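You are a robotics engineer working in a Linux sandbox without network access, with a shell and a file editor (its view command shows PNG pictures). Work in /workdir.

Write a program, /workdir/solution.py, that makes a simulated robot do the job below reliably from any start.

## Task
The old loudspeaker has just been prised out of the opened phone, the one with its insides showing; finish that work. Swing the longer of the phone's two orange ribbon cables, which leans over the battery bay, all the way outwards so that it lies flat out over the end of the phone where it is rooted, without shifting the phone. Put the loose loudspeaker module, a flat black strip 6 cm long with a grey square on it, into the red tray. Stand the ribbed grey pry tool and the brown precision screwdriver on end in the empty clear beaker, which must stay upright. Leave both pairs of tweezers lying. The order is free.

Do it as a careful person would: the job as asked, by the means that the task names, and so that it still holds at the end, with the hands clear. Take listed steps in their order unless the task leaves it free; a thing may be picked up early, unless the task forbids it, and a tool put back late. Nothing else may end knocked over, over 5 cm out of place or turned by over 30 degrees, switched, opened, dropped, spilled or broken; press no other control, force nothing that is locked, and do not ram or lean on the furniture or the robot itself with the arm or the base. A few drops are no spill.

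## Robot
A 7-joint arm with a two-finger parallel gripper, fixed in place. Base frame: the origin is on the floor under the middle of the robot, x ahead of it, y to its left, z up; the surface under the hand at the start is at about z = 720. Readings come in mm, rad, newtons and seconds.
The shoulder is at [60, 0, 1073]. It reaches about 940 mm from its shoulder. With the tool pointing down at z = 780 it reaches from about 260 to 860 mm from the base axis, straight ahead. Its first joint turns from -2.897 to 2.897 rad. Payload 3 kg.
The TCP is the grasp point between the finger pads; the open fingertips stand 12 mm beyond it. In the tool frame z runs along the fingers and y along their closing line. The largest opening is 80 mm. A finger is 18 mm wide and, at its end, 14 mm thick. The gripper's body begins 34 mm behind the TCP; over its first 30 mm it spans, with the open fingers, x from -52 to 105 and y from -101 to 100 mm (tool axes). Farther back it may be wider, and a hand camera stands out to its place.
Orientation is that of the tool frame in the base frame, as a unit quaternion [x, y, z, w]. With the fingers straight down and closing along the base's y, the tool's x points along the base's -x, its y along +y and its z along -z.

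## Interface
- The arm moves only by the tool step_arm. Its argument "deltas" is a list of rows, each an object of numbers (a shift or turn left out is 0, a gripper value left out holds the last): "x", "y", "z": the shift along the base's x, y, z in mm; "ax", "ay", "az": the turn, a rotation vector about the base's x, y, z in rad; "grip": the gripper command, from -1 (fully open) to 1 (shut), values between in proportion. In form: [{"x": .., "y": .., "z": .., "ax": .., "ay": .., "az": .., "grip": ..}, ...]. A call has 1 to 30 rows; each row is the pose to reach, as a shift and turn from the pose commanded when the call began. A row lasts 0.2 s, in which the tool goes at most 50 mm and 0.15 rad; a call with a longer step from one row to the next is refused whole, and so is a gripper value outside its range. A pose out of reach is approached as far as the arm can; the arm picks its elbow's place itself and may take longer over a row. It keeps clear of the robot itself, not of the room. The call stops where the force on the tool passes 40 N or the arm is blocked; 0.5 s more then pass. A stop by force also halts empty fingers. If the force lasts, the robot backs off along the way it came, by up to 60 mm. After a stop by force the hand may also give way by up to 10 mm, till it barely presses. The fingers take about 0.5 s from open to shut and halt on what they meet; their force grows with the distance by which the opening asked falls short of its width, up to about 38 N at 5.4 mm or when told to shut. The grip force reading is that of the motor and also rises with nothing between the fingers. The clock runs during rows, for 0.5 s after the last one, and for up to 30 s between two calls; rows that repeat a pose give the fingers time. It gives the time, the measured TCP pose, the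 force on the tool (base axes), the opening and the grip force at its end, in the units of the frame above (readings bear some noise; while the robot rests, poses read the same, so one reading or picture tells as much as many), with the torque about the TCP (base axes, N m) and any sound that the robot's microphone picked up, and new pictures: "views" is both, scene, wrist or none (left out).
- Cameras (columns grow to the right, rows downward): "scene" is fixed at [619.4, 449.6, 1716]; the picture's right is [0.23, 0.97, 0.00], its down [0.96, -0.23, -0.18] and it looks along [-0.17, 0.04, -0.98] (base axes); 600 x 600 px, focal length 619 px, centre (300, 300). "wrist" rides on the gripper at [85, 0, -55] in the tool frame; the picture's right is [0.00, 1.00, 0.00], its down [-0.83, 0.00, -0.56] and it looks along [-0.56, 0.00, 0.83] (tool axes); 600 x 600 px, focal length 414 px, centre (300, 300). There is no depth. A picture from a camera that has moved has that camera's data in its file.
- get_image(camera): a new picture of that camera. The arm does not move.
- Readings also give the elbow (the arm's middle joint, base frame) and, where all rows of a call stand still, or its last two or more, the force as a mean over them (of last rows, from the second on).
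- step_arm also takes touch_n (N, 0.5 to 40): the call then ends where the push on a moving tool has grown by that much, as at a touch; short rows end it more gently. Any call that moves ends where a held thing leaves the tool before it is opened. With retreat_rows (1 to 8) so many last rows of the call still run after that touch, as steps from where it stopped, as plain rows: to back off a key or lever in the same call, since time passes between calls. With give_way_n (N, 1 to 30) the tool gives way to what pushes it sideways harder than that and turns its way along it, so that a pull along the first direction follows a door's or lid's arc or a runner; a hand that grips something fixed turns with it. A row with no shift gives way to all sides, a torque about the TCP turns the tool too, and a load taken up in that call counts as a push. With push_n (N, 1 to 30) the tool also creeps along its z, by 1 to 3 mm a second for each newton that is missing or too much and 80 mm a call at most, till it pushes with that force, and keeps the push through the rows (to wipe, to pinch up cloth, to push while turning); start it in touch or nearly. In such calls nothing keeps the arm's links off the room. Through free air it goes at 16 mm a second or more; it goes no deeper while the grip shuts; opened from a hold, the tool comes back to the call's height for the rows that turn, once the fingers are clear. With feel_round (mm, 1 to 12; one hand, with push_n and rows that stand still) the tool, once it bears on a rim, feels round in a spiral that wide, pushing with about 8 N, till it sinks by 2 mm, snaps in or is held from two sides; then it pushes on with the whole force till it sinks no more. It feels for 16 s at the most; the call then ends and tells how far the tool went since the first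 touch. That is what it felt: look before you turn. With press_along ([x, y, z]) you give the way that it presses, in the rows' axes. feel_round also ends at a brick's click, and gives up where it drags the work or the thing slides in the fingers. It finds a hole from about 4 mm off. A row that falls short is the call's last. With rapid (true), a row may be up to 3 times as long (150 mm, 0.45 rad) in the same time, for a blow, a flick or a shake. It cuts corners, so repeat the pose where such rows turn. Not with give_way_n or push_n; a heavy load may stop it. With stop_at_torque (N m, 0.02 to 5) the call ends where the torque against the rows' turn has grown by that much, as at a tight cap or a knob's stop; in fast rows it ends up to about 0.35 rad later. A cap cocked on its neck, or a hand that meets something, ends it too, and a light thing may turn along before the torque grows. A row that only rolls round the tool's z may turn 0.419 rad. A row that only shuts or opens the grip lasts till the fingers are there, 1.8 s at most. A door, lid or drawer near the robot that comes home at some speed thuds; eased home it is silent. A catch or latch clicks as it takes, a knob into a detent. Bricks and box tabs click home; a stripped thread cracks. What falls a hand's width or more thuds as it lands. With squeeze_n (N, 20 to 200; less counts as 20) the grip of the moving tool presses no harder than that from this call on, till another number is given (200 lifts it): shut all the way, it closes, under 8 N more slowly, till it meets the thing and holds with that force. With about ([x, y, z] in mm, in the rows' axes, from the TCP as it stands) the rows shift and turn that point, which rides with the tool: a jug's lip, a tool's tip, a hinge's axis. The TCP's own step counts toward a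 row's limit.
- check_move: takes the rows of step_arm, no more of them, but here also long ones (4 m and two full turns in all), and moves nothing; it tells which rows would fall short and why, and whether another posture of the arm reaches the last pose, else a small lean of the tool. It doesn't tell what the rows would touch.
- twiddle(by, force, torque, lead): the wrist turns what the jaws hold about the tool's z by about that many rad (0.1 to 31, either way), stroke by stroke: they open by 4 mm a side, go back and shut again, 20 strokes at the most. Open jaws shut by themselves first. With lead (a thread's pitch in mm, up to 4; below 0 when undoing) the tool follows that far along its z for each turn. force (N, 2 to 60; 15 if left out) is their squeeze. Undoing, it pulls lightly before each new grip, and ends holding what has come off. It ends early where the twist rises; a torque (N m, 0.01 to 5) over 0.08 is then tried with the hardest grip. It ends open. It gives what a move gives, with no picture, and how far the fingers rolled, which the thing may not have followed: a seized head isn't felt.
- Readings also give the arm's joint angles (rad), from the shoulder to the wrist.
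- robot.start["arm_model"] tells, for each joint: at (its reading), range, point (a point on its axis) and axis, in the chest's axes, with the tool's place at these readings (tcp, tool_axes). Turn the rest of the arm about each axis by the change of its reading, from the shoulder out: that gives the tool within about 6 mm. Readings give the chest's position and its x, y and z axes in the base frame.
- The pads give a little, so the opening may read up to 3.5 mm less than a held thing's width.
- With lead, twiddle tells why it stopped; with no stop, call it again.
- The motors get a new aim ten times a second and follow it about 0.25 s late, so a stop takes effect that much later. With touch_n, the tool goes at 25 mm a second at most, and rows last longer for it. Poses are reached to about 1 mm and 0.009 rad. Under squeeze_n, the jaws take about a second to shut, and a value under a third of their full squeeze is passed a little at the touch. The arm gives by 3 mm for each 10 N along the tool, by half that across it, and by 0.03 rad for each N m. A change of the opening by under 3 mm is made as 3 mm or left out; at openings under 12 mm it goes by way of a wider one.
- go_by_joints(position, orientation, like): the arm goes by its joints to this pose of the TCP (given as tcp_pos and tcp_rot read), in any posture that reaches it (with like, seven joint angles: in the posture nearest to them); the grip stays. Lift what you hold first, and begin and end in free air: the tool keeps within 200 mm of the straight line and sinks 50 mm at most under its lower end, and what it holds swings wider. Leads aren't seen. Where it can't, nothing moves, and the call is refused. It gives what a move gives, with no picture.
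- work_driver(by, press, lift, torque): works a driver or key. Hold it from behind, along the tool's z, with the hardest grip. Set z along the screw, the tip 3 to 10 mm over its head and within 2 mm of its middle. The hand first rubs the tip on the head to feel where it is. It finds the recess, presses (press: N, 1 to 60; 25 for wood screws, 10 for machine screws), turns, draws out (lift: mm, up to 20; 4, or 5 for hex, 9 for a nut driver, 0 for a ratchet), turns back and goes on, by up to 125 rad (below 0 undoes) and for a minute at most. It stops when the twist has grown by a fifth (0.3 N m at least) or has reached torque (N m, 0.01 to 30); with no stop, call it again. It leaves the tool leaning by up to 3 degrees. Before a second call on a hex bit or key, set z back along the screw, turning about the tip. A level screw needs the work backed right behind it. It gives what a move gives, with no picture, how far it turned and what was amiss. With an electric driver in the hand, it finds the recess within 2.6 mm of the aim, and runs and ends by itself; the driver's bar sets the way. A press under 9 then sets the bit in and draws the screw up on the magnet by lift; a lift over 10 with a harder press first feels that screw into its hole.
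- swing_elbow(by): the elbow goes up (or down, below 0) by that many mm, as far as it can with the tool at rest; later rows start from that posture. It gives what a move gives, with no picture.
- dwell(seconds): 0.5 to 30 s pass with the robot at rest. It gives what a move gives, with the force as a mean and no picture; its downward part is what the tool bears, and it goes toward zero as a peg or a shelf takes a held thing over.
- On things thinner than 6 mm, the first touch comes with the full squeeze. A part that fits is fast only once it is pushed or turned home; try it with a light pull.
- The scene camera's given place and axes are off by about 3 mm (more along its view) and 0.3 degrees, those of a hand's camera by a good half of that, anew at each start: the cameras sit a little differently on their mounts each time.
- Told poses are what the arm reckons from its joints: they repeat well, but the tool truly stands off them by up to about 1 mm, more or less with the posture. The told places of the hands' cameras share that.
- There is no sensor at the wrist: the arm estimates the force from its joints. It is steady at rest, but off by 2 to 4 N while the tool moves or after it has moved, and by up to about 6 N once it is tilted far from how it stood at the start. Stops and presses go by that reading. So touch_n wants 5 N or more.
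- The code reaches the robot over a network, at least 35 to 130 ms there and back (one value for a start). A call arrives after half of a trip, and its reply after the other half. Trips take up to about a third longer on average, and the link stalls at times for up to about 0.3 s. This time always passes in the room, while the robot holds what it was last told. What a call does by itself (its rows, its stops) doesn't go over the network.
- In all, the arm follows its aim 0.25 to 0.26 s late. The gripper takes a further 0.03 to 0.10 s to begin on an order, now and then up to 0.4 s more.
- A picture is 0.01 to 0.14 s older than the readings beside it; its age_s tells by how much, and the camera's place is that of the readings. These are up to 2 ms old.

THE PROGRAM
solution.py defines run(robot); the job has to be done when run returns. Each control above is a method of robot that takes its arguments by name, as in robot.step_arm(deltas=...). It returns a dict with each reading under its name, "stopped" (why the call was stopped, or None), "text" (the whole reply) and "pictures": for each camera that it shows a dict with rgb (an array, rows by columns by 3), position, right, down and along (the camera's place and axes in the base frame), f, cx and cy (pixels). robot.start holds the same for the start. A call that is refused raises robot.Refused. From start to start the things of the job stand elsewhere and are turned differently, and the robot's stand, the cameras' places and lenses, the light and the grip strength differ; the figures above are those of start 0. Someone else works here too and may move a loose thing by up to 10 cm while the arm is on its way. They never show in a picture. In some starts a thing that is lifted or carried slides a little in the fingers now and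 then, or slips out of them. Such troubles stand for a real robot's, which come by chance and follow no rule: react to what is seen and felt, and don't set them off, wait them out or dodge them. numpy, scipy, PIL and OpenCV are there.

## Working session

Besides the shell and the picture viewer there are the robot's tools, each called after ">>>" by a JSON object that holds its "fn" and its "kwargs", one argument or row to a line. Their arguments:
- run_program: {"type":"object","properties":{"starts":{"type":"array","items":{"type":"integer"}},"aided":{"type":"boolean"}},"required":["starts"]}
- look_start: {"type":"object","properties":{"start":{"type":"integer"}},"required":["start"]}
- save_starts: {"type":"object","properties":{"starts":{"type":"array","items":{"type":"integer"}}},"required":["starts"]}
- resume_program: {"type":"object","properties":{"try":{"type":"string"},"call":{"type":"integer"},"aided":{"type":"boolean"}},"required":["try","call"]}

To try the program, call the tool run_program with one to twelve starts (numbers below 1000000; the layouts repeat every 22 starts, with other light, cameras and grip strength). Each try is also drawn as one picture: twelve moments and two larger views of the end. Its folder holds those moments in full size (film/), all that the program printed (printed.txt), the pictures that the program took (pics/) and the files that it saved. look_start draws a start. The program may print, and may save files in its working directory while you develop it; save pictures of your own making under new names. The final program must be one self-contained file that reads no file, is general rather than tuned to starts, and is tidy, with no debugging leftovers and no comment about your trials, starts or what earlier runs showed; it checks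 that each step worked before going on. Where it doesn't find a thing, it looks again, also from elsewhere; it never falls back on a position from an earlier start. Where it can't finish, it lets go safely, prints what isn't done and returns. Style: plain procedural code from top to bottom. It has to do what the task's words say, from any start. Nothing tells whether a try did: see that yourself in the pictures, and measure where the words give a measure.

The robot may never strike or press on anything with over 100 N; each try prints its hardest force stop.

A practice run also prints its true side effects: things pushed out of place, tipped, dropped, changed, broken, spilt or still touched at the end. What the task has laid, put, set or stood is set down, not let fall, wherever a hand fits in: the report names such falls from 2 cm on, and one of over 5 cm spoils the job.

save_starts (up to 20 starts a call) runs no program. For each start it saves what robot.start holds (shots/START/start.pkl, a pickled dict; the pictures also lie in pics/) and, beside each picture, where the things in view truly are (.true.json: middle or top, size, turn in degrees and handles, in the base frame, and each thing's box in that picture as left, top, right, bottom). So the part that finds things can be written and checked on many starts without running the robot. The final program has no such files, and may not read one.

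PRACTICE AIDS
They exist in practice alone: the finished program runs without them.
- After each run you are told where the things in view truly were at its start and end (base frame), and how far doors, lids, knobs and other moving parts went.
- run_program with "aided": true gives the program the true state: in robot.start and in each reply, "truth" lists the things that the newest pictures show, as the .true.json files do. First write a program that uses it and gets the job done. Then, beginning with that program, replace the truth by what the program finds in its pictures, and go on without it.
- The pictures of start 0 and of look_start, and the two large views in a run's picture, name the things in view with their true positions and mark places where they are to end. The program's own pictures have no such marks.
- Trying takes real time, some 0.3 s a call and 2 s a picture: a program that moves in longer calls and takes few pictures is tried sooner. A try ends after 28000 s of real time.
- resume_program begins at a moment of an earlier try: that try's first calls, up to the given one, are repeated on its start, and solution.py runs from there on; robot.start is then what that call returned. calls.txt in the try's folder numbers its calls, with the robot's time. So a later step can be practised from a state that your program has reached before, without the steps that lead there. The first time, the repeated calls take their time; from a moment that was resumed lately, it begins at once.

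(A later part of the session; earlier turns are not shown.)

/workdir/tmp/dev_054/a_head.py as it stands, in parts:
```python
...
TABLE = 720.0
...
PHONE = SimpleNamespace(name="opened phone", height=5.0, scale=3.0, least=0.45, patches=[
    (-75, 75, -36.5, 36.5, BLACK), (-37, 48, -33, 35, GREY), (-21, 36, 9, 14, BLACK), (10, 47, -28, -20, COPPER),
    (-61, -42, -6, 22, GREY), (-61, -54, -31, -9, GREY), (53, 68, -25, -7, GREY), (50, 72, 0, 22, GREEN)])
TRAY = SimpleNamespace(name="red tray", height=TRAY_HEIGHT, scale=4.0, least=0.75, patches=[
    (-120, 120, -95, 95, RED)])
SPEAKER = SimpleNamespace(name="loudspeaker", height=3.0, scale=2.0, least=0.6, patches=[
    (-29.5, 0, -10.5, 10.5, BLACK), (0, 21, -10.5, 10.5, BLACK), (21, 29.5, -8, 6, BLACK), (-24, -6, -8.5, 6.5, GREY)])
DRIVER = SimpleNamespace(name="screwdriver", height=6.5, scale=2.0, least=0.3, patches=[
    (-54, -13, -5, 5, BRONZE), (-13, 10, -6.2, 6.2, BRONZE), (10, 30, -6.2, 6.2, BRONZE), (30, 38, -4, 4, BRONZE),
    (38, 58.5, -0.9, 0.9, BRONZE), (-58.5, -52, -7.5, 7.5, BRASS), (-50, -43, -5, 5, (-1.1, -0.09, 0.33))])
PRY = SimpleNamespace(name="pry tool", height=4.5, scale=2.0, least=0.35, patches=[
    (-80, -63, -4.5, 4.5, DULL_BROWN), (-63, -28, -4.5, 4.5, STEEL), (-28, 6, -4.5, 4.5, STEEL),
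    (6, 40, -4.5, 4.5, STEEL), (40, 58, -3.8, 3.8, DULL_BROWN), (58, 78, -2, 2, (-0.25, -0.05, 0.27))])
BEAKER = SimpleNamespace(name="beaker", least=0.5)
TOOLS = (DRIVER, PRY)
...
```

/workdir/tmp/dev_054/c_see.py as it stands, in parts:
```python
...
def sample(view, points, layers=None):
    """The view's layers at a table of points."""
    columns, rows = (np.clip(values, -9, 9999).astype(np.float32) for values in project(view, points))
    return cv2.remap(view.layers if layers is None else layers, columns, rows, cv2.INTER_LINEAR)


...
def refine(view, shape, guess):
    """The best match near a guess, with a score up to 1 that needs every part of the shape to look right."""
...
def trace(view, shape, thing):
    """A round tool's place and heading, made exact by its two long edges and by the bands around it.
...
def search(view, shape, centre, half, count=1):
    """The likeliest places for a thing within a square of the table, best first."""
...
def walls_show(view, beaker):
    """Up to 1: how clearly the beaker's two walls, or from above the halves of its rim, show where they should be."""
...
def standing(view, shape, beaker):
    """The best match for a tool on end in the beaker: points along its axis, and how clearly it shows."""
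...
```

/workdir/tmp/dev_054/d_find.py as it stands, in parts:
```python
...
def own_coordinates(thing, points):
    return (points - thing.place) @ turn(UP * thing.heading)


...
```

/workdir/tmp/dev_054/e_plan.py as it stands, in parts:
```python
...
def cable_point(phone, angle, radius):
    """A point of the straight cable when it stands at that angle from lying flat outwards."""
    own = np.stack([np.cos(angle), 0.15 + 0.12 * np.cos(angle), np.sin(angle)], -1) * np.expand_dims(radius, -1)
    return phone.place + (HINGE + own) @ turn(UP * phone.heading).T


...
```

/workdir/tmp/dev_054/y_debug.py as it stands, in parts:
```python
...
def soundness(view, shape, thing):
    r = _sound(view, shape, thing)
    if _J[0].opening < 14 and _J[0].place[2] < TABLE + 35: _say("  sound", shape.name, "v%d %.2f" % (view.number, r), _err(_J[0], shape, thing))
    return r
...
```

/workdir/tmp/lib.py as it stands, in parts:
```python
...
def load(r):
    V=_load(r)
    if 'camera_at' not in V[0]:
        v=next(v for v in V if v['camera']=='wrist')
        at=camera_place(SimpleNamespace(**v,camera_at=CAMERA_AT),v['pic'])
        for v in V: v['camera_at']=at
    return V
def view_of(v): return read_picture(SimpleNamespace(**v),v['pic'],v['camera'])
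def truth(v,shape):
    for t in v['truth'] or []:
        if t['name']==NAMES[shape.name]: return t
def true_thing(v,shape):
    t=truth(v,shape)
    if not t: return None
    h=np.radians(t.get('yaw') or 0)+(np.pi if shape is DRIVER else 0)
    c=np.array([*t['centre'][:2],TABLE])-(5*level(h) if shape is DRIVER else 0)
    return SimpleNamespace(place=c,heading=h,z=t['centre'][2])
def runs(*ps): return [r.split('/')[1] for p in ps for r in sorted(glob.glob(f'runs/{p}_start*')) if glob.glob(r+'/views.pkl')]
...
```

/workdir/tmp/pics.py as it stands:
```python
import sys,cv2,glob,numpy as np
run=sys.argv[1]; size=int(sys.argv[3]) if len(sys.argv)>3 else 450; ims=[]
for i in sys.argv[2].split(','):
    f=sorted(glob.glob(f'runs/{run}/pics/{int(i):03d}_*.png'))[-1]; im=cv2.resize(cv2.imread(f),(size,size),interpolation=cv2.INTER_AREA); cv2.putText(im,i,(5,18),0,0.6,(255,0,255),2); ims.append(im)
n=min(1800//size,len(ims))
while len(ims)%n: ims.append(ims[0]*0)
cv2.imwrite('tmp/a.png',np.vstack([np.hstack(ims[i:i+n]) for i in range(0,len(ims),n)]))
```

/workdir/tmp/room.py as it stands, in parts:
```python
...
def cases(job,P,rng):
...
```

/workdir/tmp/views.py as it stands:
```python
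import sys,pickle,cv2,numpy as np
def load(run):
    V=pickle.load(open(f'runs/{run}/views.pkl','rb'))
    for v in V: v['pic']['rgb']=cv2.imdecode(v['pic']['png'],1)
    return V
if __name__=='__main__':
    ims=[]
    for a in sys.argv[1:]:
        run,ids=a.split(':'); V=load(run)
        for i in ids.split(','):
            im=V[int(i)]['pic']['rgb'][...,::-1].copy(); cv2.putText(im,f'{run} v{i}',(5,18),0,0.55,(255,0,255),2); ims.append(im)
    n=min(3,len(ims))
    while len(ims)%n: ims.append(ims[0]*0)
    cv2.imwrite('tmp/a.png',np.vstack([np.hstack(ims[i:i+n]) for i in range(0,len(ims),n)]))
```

>>> {"fn": "run_program", "kwargs": {
  "starts": [1011,1087,1060,1037],
  "aided": true
}}

```text
start 1011: the program ran to its end; ended at 393 s after 147 calls; force stops 0; side effects: none; picture: runs/062_start1011/film.png
truly, at the start (base frame, mm): wide orange flat cable middle [471.0, 500.0, 734.0], turned to 158.0 degrees (shut 0.0, open 180.0); old loudspeaker module middle [587.0, 550.0, 722.0], turned -90.0 degrees; red job tray middle [758.0, 351.0, 745.0], turned 96.0 degrees; ribbed pry tool middle [451.0, 735.0, 724.0], turned 171.0 degrees; clear water beaker middle [680.0, 574.0, 778.0], turned -17.0 degrees; precision screwdriver middle [489.0, 694.0, 726.0], turned -37.0 degrees; ports drawer middle [649.0, 167.0, 839.0], slid to 0.0 (shut 0.0, open 105.0); cameras drawer middle [649.0, 80.0, 839.0], slid to 0.0 (shut 0.0, open 105.0); old phone battery middle [508.0, 384.0, 722.0], turned -136.0 degrees; old phone battery pull tab middle [537.0, 356.0, 722.0], turned to -9.0 degrees (shut -9.0, open 180.0); brackets drawer middle [649.0, 167.0, 788.0], slid to 0.0 (shut 0.0, open 105.0); small parts cabinet middle [645.0, 80.0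, 798.0], turned 90.0 degrees; old phone battery lead middle [530.0, 435.0, 723.0], turned to -0.1 degrees (shut -10.0, open 170.0); trays drawer middle [649.0, 80.0, 788.0], slid to 0.0 (shut 0.0, open 105.0); scrap drawer middle [649.0, 167.0, 737.0], slid to 0.0 (shut 0.0, open 105.0); short brown flat cable middle [421.0, 506.0, 723.0], turned to -0.0 degrees (shut 0.0, open 100.0)
truly, at the end (base frame, mm): wide orange flat cable middle [476.0, 466.0, 727.0], turned to 1.7 degrees (shut 0.0, open 180.0); old loudspeaker module middle [756.0, 376.0, 726.0], turned 50.0 degrees; red job tray middle [758.0, 351.0, 745.0], turned 96.0 degrees; ribbed pry tool middle [700.0, 583.0, 800.0], turned -114.0 degrees; clear water beaker middle [680.0, 574.0, 778.0], turned -17.0 degrees; precision screwdriver middle [685.0, 584.0, 776.0], turned 60.0 degrees; swivel cap middle [694.0, 599.0, 832.0], turned to -4.5 degrees (shut 0.0, open 360.0); small steel bracket middle [542.0, 570.0, 720.0], turned -90.0 degrees; white pry card middle [569.0, 663.0, 720.0], turned -90.0 degrees; front camera module middle [530.0, 506.0, 722.0], turned -57.0 degrees; blue flux box middle [611.0, 744.0, 750.0], turned -46.0 degrees; old phone battery lead middle [530.0, 435.0, 723.0], turned to -0.1 degrees (shut -10.0, open 170.0); teal phone middle [835.0, 540.0, 724.0], turned -94.0 degrees; sim eject pin middle [517.0, 706.0, 720.0], turned -90.0 degrees; opened phone middle [446.0, 533.0, 724.0], turned -92.0 degrees; solder paste box middle [579.0, 763.0, 738.0], turned -115.0 degrees
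truly, parts that move: wide orange flat cable turns from 0 (shut) to 180 (open) degrees: 158 at the start, 1.7 to 158 on the way, 1.7 at the end; ports drawer slides from 0 (shut) to 105 (open) mm: 0 at the start, 0 to 0 on the way, 0 at the end; cameras drawer slides from 0 (shut) to 105 (open) mm: 0 at the start, 0 to 0 on the way, 0 at the end; old phone battery pull tab turns from -9 (shut) to 180 (open) degrees: -9 at the start, -9 to -9 on the way, -9 at the end; brackets drawer slides from 0 (shut) to 105 (open) mm: 0 at the start, 0 to 0 on the way, 0 at the end; old phone battery lead turns from -10 (shut) to 170 (open) degrees: -0.1 at the start, -0.1 to -0.1 on the way, -0.1 at the end; trays drawer slides from 0 (shut) to 105 (open) mm: 0 at the start, 0 to 0 on the way, 0 at the end; scrap drawer slides from 0 (shut) to 105 (open) mm: 0 at the start, 0 to 0 on the way, 0 at the end
All done.

start 1087: the program ran to its end; ended at 438 s after 165 calls; force stops 0; side effects: none; picture: runs/062_start1087/film.png
truly, at the start (base frame, mm): wide orange flat cable middle [545.0, 91.0, 734.0], turned to 158.0 degrees (shut 0.0, open 180.0); old loudspeaker module middle [663.0, 45.0, 722.0], turned -135.0 degrees; red job tray middle [702.0, -323.0, 745.0], turned -117.0 degrees; ribbed pry tool middle [697.0, 272.0, 724.0], turned 126.0 degrees; clear water beaker middle [769.0, 60.0, 778.0], turned -24.0 degrees; precision screwdriver middle [694.0, 216.0, 726.0], turned -82.0 degrees; ports drawer middle [436.0, -270.0, 839.0], slid to 0.0 (shut 0.0, open 105.0); cameras drawer middle [374.0, -332.0, 839.0], slid to 0.0 (shut 0.0, open 105.0); speakers drawer middle [313.0, -393.0, 839.0], slid to 0.0 (shut 0.0, open 105.0);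 small parts cabinet middle [371.0, -329.0, 798.0], turned 45.0 degrees; trays drawer middle [374.0, -332.0, 788.0], slid to 0.0 (shut 0.0, open 105.0); motors drawer middle [313.0, -393.0, 788.0], slid to 0.0 (shut 0.0, open 105.0)
truly, at the end (base frame, mm): wide orange flat cable middle [524.0, 64.0, 727.0], turned to 1.1 degrees (shut 0.0, open 180.0); old loudspeaker module middle [702.0, -323.0, 726.0], turned 153.0 degrees; red job tray middle [702.0, -323.0, 745.0], turned -117.0 degrees; ribbed pry tool middle [789.0, 52.0, 800.0], turned -162.0 degrees; clear water beaker middle [769.0, 60.0, 778.0], turned -24.0 degrees; precision screwdriver middle [778.0, 64.0, 776.0], turned 10.0 degrees; swivel cap middle [796.0, 67.0, 832.0], turned to -2.8 degrees (shut 0.0, open 360.0); white pry card middle [730.0, 137.0, 720.0], turned -135.0 degrees; blue flux box middle [817.0, 165.0, 750.0], turned -91.0 degrees; small steel bracket middle [645.0, 91.0, 720.0], turned -135.0 degrees; solder paste box middle [807.0, 202.0, 738.0], turned -160.0 degrees; front camera module middle [591.0, 54.0, 722.0], turned -102.0 degrees; sim eject pin middle [723.0, 204.0, 720.0], turned -135.0 degrees; wipes box middle [889.0, 179.0, 761.0], turned -92.0 degrees; clear parts tub middle [854.0, 204.0, 750.0], turned -91.0 degrees; navy tin lid middle [800.0, 236.0, 736.0], turned -135.0 degrees
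truly, parts that move: wide orange flat cable turns from 0 (shut) to 180 (open) degrees: 158 at the start, 1.1 to 158 on the way, 1.1 at the end; ports drawer slides from 0 (shut) to 105 (open) mm: 0 at the start, 0 to 0 on the way, 0 at the end; cameras drawer slides from 0 (shut) to 105 (open) mm: 0 at the start, 0 to 0 on the way, 0 at the end; speakers drawer slides from 0 (shut) to 105 (open) mm: 0 at the start, 0 to 0 on the way, 0 at the end; trays drawer slides from 0 (shut) to 105 (open) mm: 0 at the start, 0 to 0 on the way, 0 at the end; motors drawer slides from 0 (shut) to 105 (open) mm: 0 at the start, 0 to 0 on the way, 0 at the end; old phone battery pull tab turns from -9 (shut) to 180 (open) degrees: -9 at the start, -9 to -9 on the way, -9 at the end; old phone battery lead turns from -10 (shut) to 170 (open) degrees: -0.1 at the start, -0.1 to -0.1 on the way, -0.1 at the end
stand_tool: the fingers met something above the table
check_tool: the pry tool does not stand in the beaker
All done.

start 1060: the program ran to its end; ended at 367 s after 146 calls; force stops 0; side effects: none; picture: runs/062_start1060/film.png
truly, at the start (base frame, mm): wide orange flat cable middle [421.0, 400.0, 734.0], turned to 158.0 degrees (shut 0.0, open 180.0); old loudspeaker module middle [537.0, 450.0, 722.0], turned -90.0 degrees; red job tray middle [661.0, 235.0, 745.0], turned 94.0 degrees; ribbed pry tool middle [401.0, 635.0, 724.0], turned 171.0 degrees; clear water beaker middle [627.0, 497.0, 778.0], turned -66.0 degrees; precision screwdriver middle [439.0, 594.0, 726.0], turned -37.0 degrees
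truly, at the end (base frame, mm): wide orange flat cable middle [426.0, 366.0, 727.0], turned to 0.6 degrees (shut 0.0, open 180.0); old loudspeaker module middle [660.0, 235.0, 726.0], turned -145.0 degrees; red job tray middle [661.0, 235.0, 745.0], turned 94.0 degrees; ribbed pry tool middle [632.0, 509.0, 794.0], turned -172.0 degrees; clear water beaker middle [627.0, 497.0, 778.0], turned -66.0 degrees; precision screwdriver middle [625.0, 492.0, 770.0], turned 20.0 degrees; swivel cap middle [655.0, 503.0, 818.0], turned to 5.6 degrees (shut 0.0, open 360.0); small steel bracket middle [492.0, 470.0, 720.0], turned -90.0 degrees; white pry card middle [519.0, 563.0, 720.0], turned -90.0 degrees; front camera module middle [480.0, 406.0, 722.0], turned -57.0 degrees; blue flux box middle [561.0, 644.0, 750.0], turned -46.0 degrees; solder paste box middle [529.0, 663.0, 738.0], turned -115.0 degrees; sim eject pin middle [467.0, 606.0, 720.0], turned -90.0 degrees; teal phone middle [785.0, 440.0, 724.0], turned -94.0 degrees; wipes box middle [602.0, 705.0, 761.0], turned -47.0 degrees; opened phone middle [396.0, 433.0, 724.0], turned -92.0 degrees
truly, parts that move: wide orange flat cable turns from 0 (shut) to 180 (open) degrees: 158 at the start, 0.6 to 158 on the way, 0.6 at the end; old phone battery pull tab turns from -9 (shut) to 180 (open) degrees: -9 at the start, -9 to -9 on the way, -9 at the end; short brown flat cable turns from 0 (shut) to 100 (open) degrees: -0 at the start, -0 to -0 on the way, -0 at the end; wide cable middle turns from -25 (shut) to 1 (open) degrees: -7.1 at the start, -25 to -0.7 on the way, -0.7 at the end; wide cable plug turns from -25 (shut) to 1 (open) degrees: -11 at the start, -25 to -7 on the way, -7 at the end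; ports drawer slides from 0 (shut) to 105 (open) mm: 0 at the start, 0 to 0 on the way, 0 at the end; cameras drawer slides from 0 (shut) to 105 (open) mm: 0 at the start, 0 to 0 on the way, 0 at the end; swivel cap turns from 0 (shut) to 360 (open) degrees: 0 at the start, 0 to 12 on the way, 5.6 at the end
All done.

start 1037: the program ran to its end; ended at 383 s after 156 calls; force stops 0; side effects: none; picture: runs/062_start1037/film.png
truly, at the start (base frame, mm): wide orange flat cable middle [421.0, 500.0, 734.0], turned to 158.0 degrees (shut 0.0, open 180.0); old loudspeaker module middle [537.0, 550.0, 722.0], turned -90.0 degrees; red job tray middle [657.0, 339.0, 745.0], turned -94.0 degrees; ribbed pry tool middle [401.0, 735.0, 724.0], turned 171.0 degrees; clear water beaker middle [624.0, 589.0, 778.0], turned 18.0 degrees; precision screwdriver middle [438.0, 694.0, 726.0], turned -37.0 degrees; cameras drawer middle [599.0, 80.0, 839.0], slid to 0.0 (shut 0.0, open 105.0); speakers drawer middle [599.0, -7.0, 839.0], slid to 0.0 (shut 0.0, open 105.0); ports drawer middle [599.0, 167.0, 839.0], slid to 0.0 (shut 0.0, open 105.0); small parts cabinet middle [595.0, 80.0, 798.0], turned 90.0 degrees; trays drawer middle [599.0, 80.0, 788.0], slid to 0.0 (shut 0.0, open 105.0); motors drawer middle [599.0, -7.0, 788.0], slid to 0.0 (shut 0.0, open 105.0); brackets drawer middle [599.0, 167.0, 788.0], slid to 0.0 (shut 0.0, open 105.0); picks drawer middle [599.0, -7.0, 737.0], slid to 0.0 (shut 0.0, open 105.0); ultrasonic bath lid middle [628.0, -220.0, 839.0], turned to -0.0 degrees (shut 0.0, open 100.0); scrap drawer middle [599.0, 167.0, 737.0], slid to 0.0 (shut 0.0, open 105.0)
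truly, at the end (base frame, mm): wide orange flat cable middle [426.0, 466.0, 727.0], turned to 1.4 degrees (shut 0.0, open 180.0); old loudspeaker module middle [656.0, 340.0, 726.0], turned -64.0 degrees; red job tray middle [657.0, 339.0, 745.0], turned -94.0 degrees; ribbed pry tool middle [629.0, 611.0, 800.0], turned -139.0 degrees; clear water beaker middle [624.0, 589.0, 778.0], turned 18.0 degrees; precision screwdriver middle [635.0, 598.0, 777.0], turned 46.0 degrees; swivel cap middle [645.0, 609.0, 833.0], turned to -0.2 degrees (shut 0.0, open 360.0); small steel bracket middle [492.0, 570.0, 720.0], turned -90.0 degrees; white pry card middle [519.0, 663.0, 720.0], turned -90.0 degrees; front camera module middle [480.0, 506.0, 722.0], turned -57.0 degrees; blue flux box middle [561.0, 744.0, 750.0], turned -46.0 degrees; old phone battery lead middle [480.0, 435.0, 723.0], turned to -0.1 degrees (shut -10.0, open 170.0); teal phone middle [785.0, 540.0, 724.0], turned -94.0 degrees; sim eject pin middle [467.0, 706.0, 720.0], turned -90.0 degrees; solder paste box middle [528.0, 764.0, 738.0], turned -115.0 degrees; opened phone middle [396.0, 534.0, 724.0], turned -92.0 degrees
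truly, parts that move: wide orange flat cable turns from 0 (shut) to 180 (open) degrees: 158 at the start, 1.4 to 158 on the way, 1.4 at the end; cameras drawer slides from 0 (shut) to 105 (open) mm: 0 at the start, 0 to 0 on the way, 0 at the end; speakers drawer slides from 0 (shut) to 105 (open) mm: 0 at the start, 0 to 0 on the way, 0 at the end; ports drawer slides from 0 (shut) to 105 (open) mm: 0 at the start, 0 to 0 on the way, 0 at the end; trays drawer slides from 0 (shut) to 105 (open) mm: 0 at the start, 0 to 0 on the way, 0 at the end; motors drawer slides from 0 (shut) to 105 (open) mm: 0 at the start, 0 to 0 on the way, 0 at the end; brackets drawer slides from 0 (shut) to 105 (open) mm: 0 at the start, 0 to 0 on the way, 0 at the end; picks drawer slides from 0 (shut) to 105 (open) mm: 0 at the start, 0 to 0 on the way, 0 at the end
stow_speaker: the fingers did not close on the loudspeaker
check_speaker: the loudspeaker is not in the tray
All done.
```

```bash
cd /workdir && for s in 1011 1087 1060 1037; do echo == $s; grep -E "search|confirm|sound|standing|walls|cable [0-9-]|!|doubt|truth" runs/062_start$s/log.txt | grep -v "tray\|scene" | cut -c1-110 | awk '{$1="";print}' | head -44; done
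```

```text
== 1011
 search beaker v1 wrist 0.88 [680.2 574.1] 0 err [-0.2 -0.1]
 search opened phone v2 wrist 0.77 [446.3 532.8] 268
 confirm opened phone v3 0.72 [ 0.2 -0.7] 0.004
 truth wide orange flat cable ([476.0, 466.0, 727.0], None, None, 1.7) None
 search opened phone v4 wrist 0.78 [447.5 533.3] 269
 search opened phone v5 wrist 0.28 [443.9 531.3] 267
 search opened phone v6 wrist 0.78 [447.9 533.2] 269
 cable -1.5 v6 1.7
 search loudspeaker v9 wrist 0.94 [587.2 550.4] 1 err [-0.2 -0.4]
 confirm loudspeaker v10 0.62 [-2.1 -0.8] -0.011 err [1.9 0.5]
 truth old loudspeaker module ([756.0, 376.0, 726.0], 50.0, 0, None) [724.0, 727.0]
 search loudspeaker v11 wrist 0.94 [756.3 376.7] 141 err [-0.2 0.7]
 search screwdriver v13 wrist 0.59 [491.4 692.5] 143 err [-2.2 0.2]
 confirm screwdriver v14 0.63 [-0.8 1. ] -0.001 err [-1.4 -0.8]
 sound screwdriver v15 0.42 err [-0.1 -1.1]
 truth precision screwdriver ([357.0, 606.0, 726.0], -82.0, 1, None) [719.0, 734.0]
 search screwdriver v16 wrist 0.59 [357.6 602. ] 98 err [-1. 0.1]
 confirm screwdriver v17 0.59 [0.2 1.5] 0.001 err [-1.2 -1.4]
 sound screwdriver v18 0.75 err [-0.7 -1.1]
 truth precision screwdriver ([683.0, 577.0, 834.0], 44.0, 78, None) [779.0, 888.0]
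 walls v19 0.90
 truth precision screwdriver ([688.0, 582.0, 776.0], 44.0, 73, None) [722.0, 830.0]
 search beaker v20 wrist 0.88 [681.5 574.3] 0 err [-1.5 -0.3]
 standing screwdriver v20 0.74 [-4.8 -4.8] [17.5 22.4]
 search pry tool v22 wrist 0.82 [450.9 735.7] 172 err [-0.2 0.6]
 confirm pry tool v23 0.43 [1.7 1.1] -0.003 err [-1.9 -0.5]
 sound pry tool v24 0.42 err [0.6 0.4]
 truth ribbed pry tool ([359.0, 498.0, 724.0], -99.0, 0, None) [720.0, 729.0]
 search pry tool v25 wrist 0.75 [358.5 497.2] 261 err [-0.8 0.3]
 confirm pry tool v26 0.73 [-0.5 0.1] -0.000 err [-0.3 0.3]
 sound pry tool v27 0.75 err [-1.6 0. ]
 truth ribbed pry tool ([695.0, 566.0, 847.0], -133.0, 86, None) [767.0, 927.0]
 walls v28 0.80
 truth precision screwdriver ([685.0, 584.0, 776.0], 60.0, 73, None) [722.0, 830.0]
 truth ribbed pry tool ([700.0, 583.0, 800.0], -114.0, 73, None) [722.0, 878.0]
 search beaker v29 wrist 0.81 [681.7 574.4] 0 err [-1.7 -0.4]
 standing pry tool v29 0.74 [10.2 -9.6] [27.7 25. ]
 search opened phone v30 wrist 0.78 [446.3 534.4] 269
 cable -1.5 v30 1.7
 search loudspeaker v31 wrist 0.93 [755.9 378.3] 141 err [-1.5 1.7]
 search beaker v32 wrist 0.75 [680. 575.] 0 err [ 0. -1.]
 standing screwdriver v32 0.68 [-4.8 -4.7] [15.4 31.5]
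 search beaker v33 wrist 0.78 [681. 574.4] 0 err [-1. -0.4]
 standing pry tool v33 0.63 [ 10.2 -14.4] [26. 29.]
== 1087
 search beaker v1 wrist 0.89 [769.7 59.1] 0 err [-0.7 0.9]
 search opened phone v2 wrist 0.80 [550.5 132.6] 223
 confirm opened phone v3 0.76 [-1.1 0.9] -0.004
 truth wide orange flat cable ([524.0, 64.0, 727.0], None, None, 1.1) None
 search opened phone v4 wrist 0.80 [550.9 130.8] 224
 cable -2.5 v4 1.1
 search loudspeaker v7 wrist 0.95 [662.9 44.1] 315 err [-0.6 0.8]
 confirm loudspeaker v8 0.95 [-0.8 0.3] 0.001 err [0.3 0.5]
 truth old loudspeaker module ([702.0, -323.0, 726.0], 153.0, 0, None) [724.0, 727.0]
 search loudspeaker v9 wrist 0.94 [ 701.3 -323.5] 243 err [-0.8 0.4]
 search screwdriver v11 wrist 0.59 [694.5 211.8] 98 err [-0.7 -0.1]
 confirm screwdriver v12 0.64 [ 0.4 -0.6] 0.006 err [-1.2 0.5]
 sound screwdriver v13 0.56 err [-0.3 0.3]
 truth precision screwdriver ([682.0, 35.0, 726.0], -112.0, 1, None) [719.0, 734.0]
 search screwdriver v14 wrist 0.54 [680.5 31.7] 68 err [-1.4 -0.1]
 confirm screwdriver v15 0.49 [-1.3 -0.5] -0.002 err [-0.1 0.4]
 sound screwdriver v16 0.75 err [-1.1 0.4]
 truth precision screwdriver ([772.0, 60.0, 832.0], 0.0, 78, None) [777.0, 887.0]
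 walls v17 0.97
 truth precision screwdriver ([779.0, 61.0, 776.0], 1.0, 72, None) [722.0, 830.0]
 search beaker v18 wrist 0.90 [769.7 59.4] 0 err [-0.7 0.6]
 standing screwdriver v18 0.80 [-4.7 0. ] [28.4 2. ]
 search pry tool v20 wrist 0.80 [698.3 271.5] 486 err [1.1 0.7]
 confirm pry tool v21 0.84 [2.6 0.7] -0.003 err [-1.5 0.1]
 sound pry tool v22 0.42 err [-3.1 0.3]
 truth ribbed pry tool ([652.0, 15.0, 724.0], 66.0, 30, None) [718.0, 731.0]
 search pry tool v23 wrist 0.74 [651.6 16.1] 426 err [-0.9 -0.8]
 confirm pry tool v24 0.66 [-1.2 -1. ] -0.002 err [0.3 0.2]
 ! stand_tool the fingers met something above the table
 truth ribbed pry tool ([606.0, -22.0, 724.0], 66.0, 120, None) [718.0, 731.0]
 search beaker v25 wrist 0.93 [770.4 59.4] 0 err [-1.4 0.6]
 standing pry tool v25 0.15 [-4.4 0. ] [40.1 0. ]
 standing pry tool v26 0.21 [-14.3 24.6] [41.6 -4.7]
 standing pry tool v27 0.36 [14.9 29.9] [ 4.3 22.1]
 standing pry tool v28 0.11 [4.4 4.9] [-40.1 -2.6]
 ! check_tool the pry tool does not stand in the beaker
 search pry tool v30 wrist 0.72 [606.8 -21. ] 66 err [-1.2 0.3]
 confirm pry tool v31 0.69 [-1.6 -0.6] -0.002 err [0.5 0.9]
 sound pry tool v32 0.56 err [-0. 0.6]
 truth ribbed pry tool ([773.0, 44.0, 847.0], -176.0, 92, None) [767.0, 927.0]
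 walls v33 0.91
 truth precision screwdriver ([778.0, 64.0, 776.0], 10.0, 73, None) [722.0, 830.0]
 truth ribbed pry tool ([789.0, 52.0, 800.0], -162.0, 94, None) [723.0, 878.0]
 search beaker v34 wrist 0.83 [769.3 59.9] 0 err [-0.3 0.1]
== 1060
 search beaker v1 wrist 0.89 [628.1 497.1] 0 err [-1.1 -0.1]
 search opened phone v2 wrist 0.79 [395.9 433.4] 268
 confirm opened phone v3 0.75 [ 0.2 -0.5] -0.008
 truth wide orange flat cable ([426.0, 366.0, 727.0], None, None, 0.6) None
 search opened phone v4 wrist 0.81 [397. 432.5] 269
 cable -2.5 v4 0.6
 search loudspeaker v7 wrist 0.93 [536.8 448.8] 360 err [0.2 1.2]
 confirm loudspeaker v8 0.56 [-0.3 0.5] 0.002 err [0.6 0.6]
 truth old loudspeaker module ([660.0, 235.0, 726.0], -145.0, 0, None) [724.0, 727.0]
 search loudspeaker v9 wrist 0.92 [661.2 233.2] 306 err [-2.1 0.1]
 search screwdriver v11 wrist 0.56 [440.2 590.8] 141 err [-2. -1.9]
 confirm screwdriver v12 0.66 [-1.9 -0.7] 0.026 err [-0.1 -1.2]
 sound screwdriver v13 0.42 err [0.8 0. ]
 truth precision screwdriver ([306.0, 550.0, 726.0], -81.0, 1, None) [719.0, 734.0]
 search screwdriver v14 wrist 0.57 [305.7 545.7] 98 err [-0.7 -1. ]
 confirm screwdriver v15 0.55 [-0.4 -1.5] -0.008 err [-0.4 0.5]
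 sound screwdriver v16 0.75 err [-0.2 1.8]
 truth precision screwdriver ([630.0, 501.0, 834.0], 46.0, 78, None) [779.0, 888.0]
 walls v17 1.00
 truth precision screwdriver ([635.0, 505.0, 776.0], 44.0, 73, None) [722.0, 830.0]
 search beaker v18 wrist 0.86 [627.4 495.8] 0 err [-0.4 1.2]
 standing screwdriver v18 0.74 [-4.8 -4.8] [19. 21.1]
 search pry tool v20 wrist 0.81 [401.9 635.3] 531 err [0.8 0.5]
 confirm pry tool v21 0.46 [0.2 0.8] -0.003 err [ 0.6 -0.3]
 sound pry tool v22 0.42 err [ 0.2 -0.8]
 truth ribbed pry tool ([296.0, 516.0, 724.0], -99.0, 0, None) [720.0, 729.0]
 search pry tool v23 wrist 0.76 [295.2 514.6] 261 err [-1.5 0.6]
 confirm pry tool v24 0.77 [-0.9 0.3] -0.000 err [-0.7 0.4]
 sound pry tool v25 0.56 err [-0.5 0.4]
 truth ribbed pry tool ([617.0, 511.0, 856.0], -144.0, 85, None) [776.0, 936.0]
 walls v26 0.96
 truth precision screwdriver ([625.0, 492.0, 770.0], 20.0, 61, None) [720.0, 820.0]
 truth ribbed pry tool ([632.0, 509.0, 794.0], -172.0, 70, None) [721.0, 867.0]
 search beaker v27 wrist 0.80 [625.6 496.1] 0 err [1.4 0.9]
 standing pry tool v27 0.83 [-29.1 10.1] [40.7 15.2]
 search opened phone v28 wrist 0.80 [397.2 432.4] 269
 search opened phone v29 wrist 0.24 [394.9 432.6] 267
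 search opened phone v30 wrist 0.81 [397.3 432.6] 269
 cable -3.7 v30 0.6
 search loudspeaker v31 wrist 0.92 [658.9 233.4] 305 err [-0.6 1.8]
 search beaker v32 wrist 0.84 [629.2 496.5] 0 err [-2.2 0.5]
 standing screwdriver v32 0.87 [-29.5 -14.8] [24.2 5. ]
 search beaker v33 wrist 0.85 [630.3 496.3] 0 err [-3.3 0.7]
 standing pry tool v33 0.77 [-29.1 5.2] [40.5 16.9]
== 1037
 search beaker v1 wrist 0.89 [624.7 588.4] 0 err [-0.7 0.6]
 search opened phone v2 wrist 0.77 [395.4 532.3] 268
 confirm opened phone v3 0.75 [-0.8 0.4] 0.001
 truth wide orange flat cable ([426.0, 466.0, 727.0], None, None, 1.4) None
 search opened phone v4 wrist 0.77 [396.5 532.5] 269
 cable -2.5 v4 1.4
 search loudspeaker v7 wrist 0.92 [536.8 549.4] 360 err [0.2 0.6]
 confirm loudspeaker v8 0.74 [-0.6 0.6] 0.003 err [ 0.8 -0. ]
 ! stow_speaker the fingers did not close on the loudspeaker
 truth old loudspeaker module ([563.0, 483.0, 722.0], -90.0, 0, None) [720.0, 723.0]
 search loudspeaker v9 wrist 0.22 [637.8 202.3] 361 err [-72. 281.5]
 search loudspeaker v12 wrist 0.91 [563. 482.3] 0 err [0. 0.7]
 confirm loudspeaker v13 0.70 [ 0.4 -0.1] 0.000 err [-0.4 0.8]
 truth old loudspeaker module ([656.0, 340.0, 726.0], -64.0, 0, None) [724.0, 727.0]
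 search loudspeaker v14 wrist 0.94 [654.7 340.3] 26 err [ 1. -0.9]
 search screwdriver v16 wrist 0.56 [439.7 689.2] 142 err [-0.7 -2.9]
 confirm screwdriver v17 0.55 [-0.4 -3.7] -0.017 err [-0.3 0.8]
 sound screwdriver v18 0.42 err [-2.1 0.1]
 truth precision screwdriver ([306.0, 515.0, 726.0], -69.0, 1, None) [719.0, 734.0]
 search screwdriver v19 wrist 0.66 [307.2 510.4] 111 err [-0.3 -0.6]
 confirm screwdriver v20 0.68 [-0.3 -0.7] 0.001 err [0. 0.1]
 sound screwdriver v21 0.75 err [-1.2 -0. ]
 truth precision screwdriver ([630.0, 593.0, 831.0], 45.0, 82, None) [776.0, 886.0]
 walls v22 1.00
 truth precision screwdriver ([634.0, 599.0, 777.0], 50.0, 76, None) [722.0, 831.0]
 search beaker v23 wrist 0.88 [624.2 588.1] 0 err [-0.2 0.9]
 standing screwdriver v23 0.71 [0.2 0.2] [18.9 21.1]
 search pry tool v25 wrist 0.79 [400.3 734.9] 531 err [-0.7 -0.2]
 confirm pry tool v26 0.81 [0.4 0. ] 0.000 err [-1.2 -0.2]
 sound pry tool v27 0.42 err [-1.4 -0.6]
 truth ribbed pry tool ([310.0, 539.0, 724.0], 96.0, 0, None) [720.0, 729.0]
 search pry tool v28 wrist 0.76 [309.9 540.1] 95 err [-1.1 -0. ]
 confirm pry tool v29 0.71 [2.2 0.1] 0.004 err [-3.2 -0.1]
 truth ribbed pry tool ([615.0, 601.0, 849.0], -134.0, 85, None) [770.0, 929.0]
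 walls v30 0.73
 truth ribbed pry tool ([629.0, 611.0, 800.0], -139.0, 72, None) [723.0, 877.0]
 search beaker v31 wrist 0.75 [623.9 589.1] 0 err [ 0.1 -0.1]
 standing pry tool v31 0.56 [-14.5 5.4] [20.9 32.8]
 search opened phone v32 wrist 0.75 [395.9 533.4] 269
 cable -2.0 v32 1.4
 search loudspeaker v33 wrist 0.92 [654.7 338.9] 27 err [1.7 0.4]
 search beaker v34 wrist 0.76 [624.6 588.6] 0 err [-0.6 0.4]
 standing screwdriver v34 0.67 [ 0.2 -4.7] [23.4 26.4]
 search beaker v35 wrist 0.76 [624.6 589. ] 0 err [-0.6 0. ]
```

```bash
cd /workdir && ls -d runs/*/views.pkl | sed 's/_start.*//' | uniq -c | tail -14 | tr '\n' ' '; cat tmp/ed.py; grep -n "def read_picture" -A26 dev/c_see.py | head -5; python tmp/pics.py 055_start176 5,8,12,24,28,32,36,44,48,68 360
```

```text
     12 runs/028       2 runs/030       1 runs/035       1 runs/036       1 runs/037       1 runs/041       1 runs/042       1 runs/043       3 runs/044       3 runs/047       8 runs/048       8 runs/049       4 runs/050       4 runs/062 def sub(f,a,b):
    s=open(f).read(); assert s.count(a)==1,(f,a,s.count(a)); open(f,'w').write(s.replace(a,b))
H,B,C,D,E,F=[f'/workdir/dev/{n}.py' for n in 'a_head b_arm c_see d_find e_plan f_steps'.split()]
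Y='/workdir/dev/y_debug.py'
17:def read_picture(job, picture, camera):
18-    """A picture as colours relative to the wood, with a fourth layer that is 0 where the hand is in the way."""
19-    view = SimpleNamespace(camera=camera, **{key: np.asarray(picture[key], float)
20-                                             for key in ("position", "right", "down", "along", "f", "cx", "cy")})
21-    logs = np.log(picture["rgb"].astype(np.float32) + 12)
```

View /workdir/tmp/a.png

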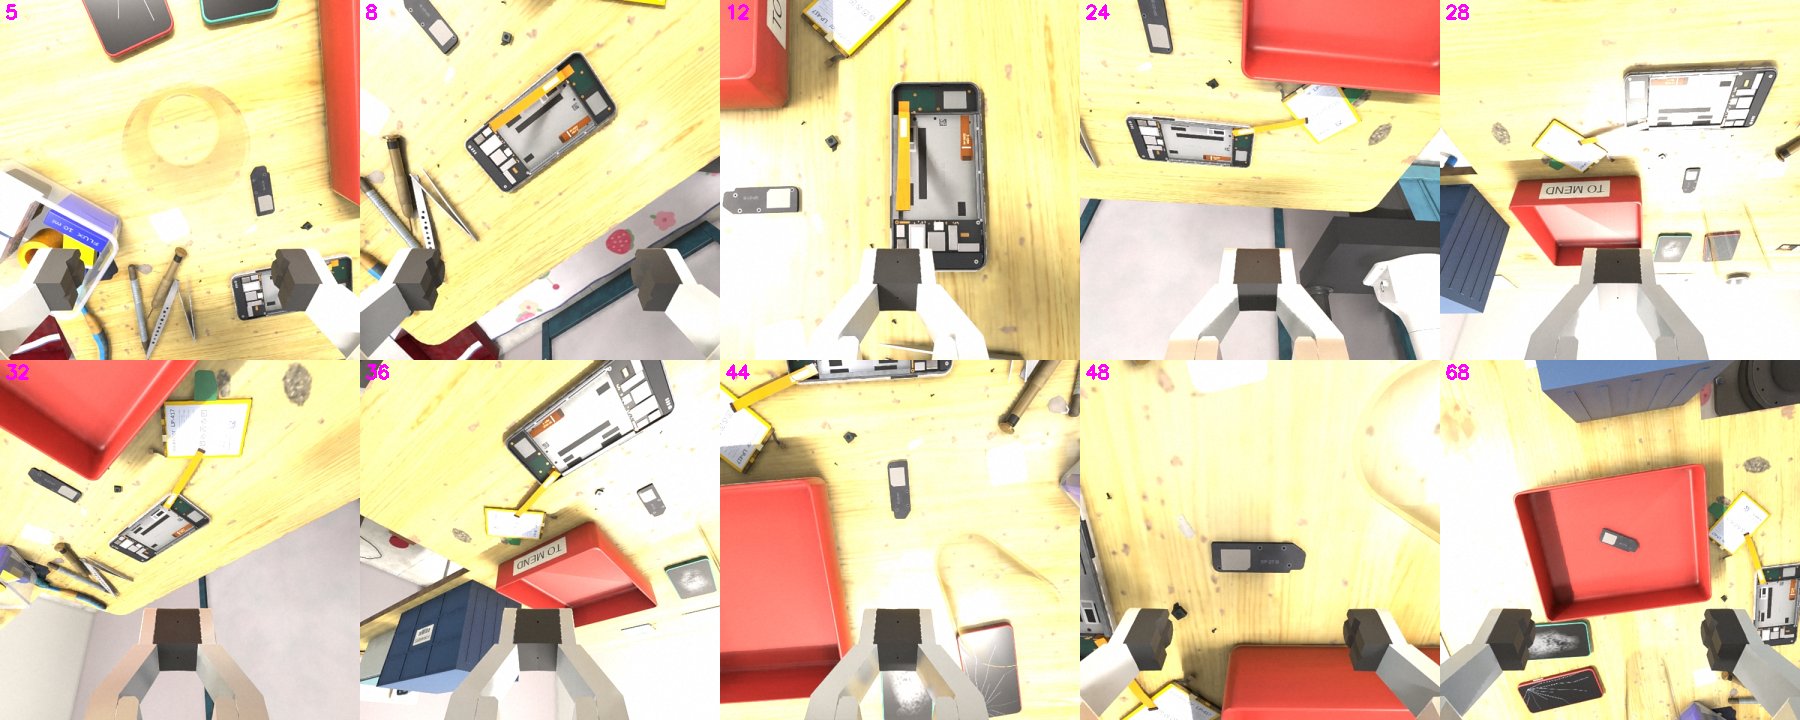

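```bash
cd /workdir && cat > tmp/bright.py <<'E'
# usage: bright.py TAG levels runs...   level 0 = as taken, else the wood's green level
exec(open('tmp/lib.py').read())
import re,os
SH={s.name:s for s in (PHONE,TRAY,SPEAKER,DRIVER,PRY,BEAKER)}
tag=sys.argv[1]; levels=[int(x) for x in sys.argv[2].split(',')]; out=[]
def orange_of(view,phone):
    angles, radii = np.meshgrid(np.arange(-14, 171, 1.0), np.arange(30, 86, 2.0), indexing="ij")
    layers = sample(view, cable_point(phone, np.radians(angles), radii))
    o=(is_orange(layers) if 'is_orange' in globals() else (layers[..., 1] > 0.2) & (layers[..., 2] < 0.05)).mean(1)
    return o.max(), angles[o > o.max() - 0.1, 0].mean()
for run in runs(*sys.argv[3:]):
    V=load(run); L=open(f'runs/{run}/log.txt').read()
    g=[]
    for v in V:
        if v['camera']=='wrist':
            im=v['pic']['rgb'][:400:4,::4].reshape(-1,3).astype(float); m=(im[:,1]>1.25*im[:,2])&(im[:,0]>im[:,1]*0.98)&(im[:,0]<1.3*im[:,1])
            if m.sum()>500: g.append(np.median(im[m,1]))
    g=np.median(g); cases=[]
    for m in re.finditer(r'search (.+) v(\d+) wrist ([\d.]+) \[\s*(\S+)\s+(\S+?)\s*\] (-?\d+)',L):
        cases.append(('search',SH[m[1]],int(m[2]),SimpleNamespace(place=np.array([float(m[4]),float(m[5]),TABLE]),heading=np.radians(float(m[6]))),float(m[3])))
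    for kind,pat in (('confirm',r'confirm (.+) v(\d+) ([\d.]+)'),('sound',r'sound (.+) v(\d+) ([\d.]+)'),('standing',r'standing (.+) v(\d+) ([\d.]+)'),('walls',r'walls() v(\d+) (-?[\d.]+)'),('cable',r'cable() \S+ v(\d+) (\S+)')):
        for m in re.finditer(pat,L): cases.append((kind,SH.get(m[1]),int(m[2]),None,0 if m[3]=='None' else float(m[3])))
    done=set(); beaker=None; phone=None
    for kind,shape,n,thing,old in sorted(cases,key=lambda c:c[2]):
        v=V[n]; beaker=true_thing(v,BEAKER) or beaker
        if kind=='search' and shape is PHONE and old>0.6: phone=thing
        if kind=='search' and (old<shape.least or shape is TRAY): continue
        if kind=='search' and shape in (PHONE,BEAKER) and sum(d[:2]==(kind,shape.name) for d in done)>=2: continue
        done.add((kind,shape and shape.name,n))
        t=(phone if shape is PHONE else true_thing(v,shape)) if shape else None
        if shape is SPEAKER and t: t.heading+=np.pi/2
        if kind in('search','confirm','sound') and t is None: continue
        rgb=v['pic']['rgb']
        for lv in levels:
            w=dict(v,pic=dict(v['pic'],rgb=rgb if not lv else np.clip(rgb*(lv/g),0,255).round().astype(np.uint8)))
            view=view_of(w); err=0; extra=0
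            if kind=='search':
                r=search(view,shape,t.place+[10,-8,0],60 if shape is BEAKER else 130)[0]; score=r.score; err=np.linalg.norm((r.place-t.place)[:2]); extra=np.degrees((r.heading-t.heading+np.pi)%(2*np.pi)-np.pi) if shape is not BEAKER else 0
            elif kind=='confirm':
                r=refine(view,shape,t); r=trace(view,shape,r) if shape in TOOLS else r; score=r.score; err=np.linalg.norm((r.place-t.place)[:2]); extra=own_coordinates(t,r.place)[1]
            elif kind=='sound': score=soundness(view,shape,trace(view,shape,t))
            elif kind=='standing':
                tt=truth(v,shape); inside=bool(tt) and tt['centre'][2]>750; score=standing(view,shape,beaker).score; kind_='standing' if inside else 'absent'
            elif kind=='walls': score=walls_show(view,beaker)
            elif kind=='cable': score,a=orange_of(view,phone); err=abs(a-old); extra=a
            out.append((kind_ if kind=='standing' else kind,shape.name if shape else '',lv,run,n,score,err,extra))
pickle.dump(out,open(f'tmp/bright_{tag}.pkl','wb'))
E
cat > tmp/brightsum.py <<'E'
import pickle,sys,numpy as np,glob
LIM={('search','opened phone'):.45,('search','loudspeaker'):.6,('search','screwdriver'):.3,('search','pry tool'):.35,('search','beaker'):.5,('confirm','opened phone'):.27,('confirm','loudspeaker'):.36,('confirm','screwdriver'):.18,('confirm','pry tool'):.21}
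K={'sound':.3,'standing':.45,'absent':.45,'walls':.3,'cable':.6}
D={t:[r for f in glob.glob(f'tmp/bright_{t}[ab].pkl') for r in pickle.load(open(f,'rb'))] for t in sys.argv[1:]}
for key in sorted({r[:2] for d in D.values() for r in d}):
    s='%-8s %-7s'%(key[0],key[1][-7:])
    for t,d in D.items():
        s+=' ||'
        for lv in sorted({r[2] for r in d}):
            a=np.array([r[5:] for r in d if r[:2]==key and r[2]==lv]); lim=LIM.get(key) or K[key[0]]
            if len(a): ok=a[:,0]>lim; s+=' %.2f %2d/%2d e%d |'%(np.median(a[:,0]),ok.sum(),len(a),(ok&((a[:,1]>(8 if key[0]=='cable' else 4.5))|(abs(a[:,2])>20))).sum())
    print(s)
E
cat > tmp/br.sh <<'E'
#!/bin/bash
export OMP_NUM_THREADS=1 OPENBLAS_NUM_THREADS=1
python tmp/bright.py $1a $2 048 047 & python tmp/bright.py $1b $2 049 062; wait
E
chmod +x tmp/br.sh; time tmp/br.sh old 0,245,280 && python tmp/brightsum.py old
```

```text
Traceback (most recent call last):
  File "/workdir/tmp/bright.py", line 41, in <module>
    elif kind=='sound': score=soundness(view,shape,trace(view,shape,t))
                                                   ~~~~~^^^^^^^^^^^^^^
  File "<string>", line 594, in trace
AttributeError: 'types.SimpleNamespace' object has no attribute 'score'
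Traceback (most recent call last):
  File "/workdir/tmp/bright.py", line 41, in <module>
    elif kind=='sound': score=soundness(view,shape,trace(view,shape,t))
                                                   ~~~~~^^^^^^^^^^^^^^
  File "<string>", line 594, in trace
AttributeError: 'types.SimpleNamespace' object has no attribute 'score'

real	0m14.714s
user	0m28.038s
sys	0m0.631s
```

```bash
cd /workdir && sed -i "s/        if shape is SPEAKER and t: t.heading+=np.pi\/2/        if t: t.score=1\n        if shape is SPEAKER and t: t.heading+=np.pi\/2/" tmp/bright.py && time tmp/br.sh old 0,245,280 && python tmp/brightsum.py old
```

```text
Still running in the background as job /tmp/bash_jobs.1000/b82102dce6cb (pid 17173).
```

```bash
cat /tmp/bash_jobs.1000/b82102dce6cb/stdout /tmp/bash_jobs.1000/b82102dce6cb/stderr; cd /workdir; cat > tmp/cablecol.py <<'E'
exec(open('tmp/lib.py').read())
import re
for run in runs('048','049','062')[::2]:
    V=load(run); L=open(f'runs/{run}/log.txt').read()
    m=re.search(r'search opened phone v(\d+) wrist ([\d.]+) \[\s*(\S+)\s+(\S+?)\s*\] (-?\d+)\n.*cable (\S+) v',L)
    v=V[int(m[1])]; view=view_of(v); phone=SimpleNamespace(place=np.array([float(m[3]),float(m[4]),TABLE]),heading=np.radians(float(m[5])))
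    P=cable_point(phone,np.radians(float(m[6]))+np.zeros((1,28)),np.arange(30,86,2.0)[None]); l=sample(view,P)[0]
    print(run,np.median(l,0)[:3],np.percentile(l[:,2],(10,90)),np.median(sample(view,P,v['pic']['rgb'])[0],0))
E
python tmp/cablecol.py
```

```text
absent   ry tool || 0.20  0/56 e0 | 0.19  0/56 e0 | 0.16  0/56 e0 |
absent   wdriver || 0.24  3/84 e0 | 0.26  7/84 e0 | 0.30  2/84 e0 |
cable            || 1.00 40/40 e0 | 0.79 38/40 e11 | 0.75 34/40 e17 |
confirm  speaker || 0.73 34/34 e0 | 0.60 32/34 e0 | 0.43 23/34 e0 |
confirm  d phone || 0.75 20/20 e0 | 0.74 20/20 e0 | 0.71 20/20 e0 |
confirm  ry tool || 0.76 57/57 e0 | 0.73 57/57 e0 | 0.66 54/57 e0 |
confirm  wdriver || 0.62 47/47 e5 | 0.53 46/47 e4 | 0.43 45/47 e4 |
search   beaker  || 0.87 43/43 e1 | 0.83 41/43 e1 | 0.56 28/43 e1 |
search   speaker || 0.93 74/74 e2 | 0.90 74/74 e2 | 0.82 74/74 e3 |
search   d phone || 0.79 40/40 e0 | 0.76 40/40 e0 | 0.70 40/40 e0 |
search   ry tool || 0.78 56/56 e0 | 0.53 32/56 e0 | 0.12  1/56 e0 |
search   wdriver || 0.59 58/60 e2 | 0.34 32/60 e1 | 0.08  3/60 e1 |
sound    ry tool || 0.49 49/52 e0 | 0.42 44/52 e0 | 0.42 33/52 e0 |
sound    wdriver || 0.56 43/46 e0 | 0.42 39/46 e0 | 0.42 30/46 e0 |
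standing ry tool || 0.72 40/40 e0 | 0.69 37/40 e0 | 0.57 29/40 e0 |
standing wdriver || 0.71 39/39 e0 | 0.64 39/39 e0 | 0.58 33/39 e0 |
walls            || 0.97 41/41 e0 | 0.96 41/41 e0 | 0.89 40/41 e0 |

real	14m5.299s
user	19m35.698s
sys	0m42.340sTraceback (most recent call last):
  File "/workdir/tmp/cablecol.py", line 6, in <module>
    v=V[int(m[1])]; view=view_of(v); phone=SimpleNamespace(place=np.array([float(m[3]),float(m[4]),TABLE]),heading=np.radians(float(m[5])))
            ~^^^
TypeError: 'NoneType' object is not subscriptable
```

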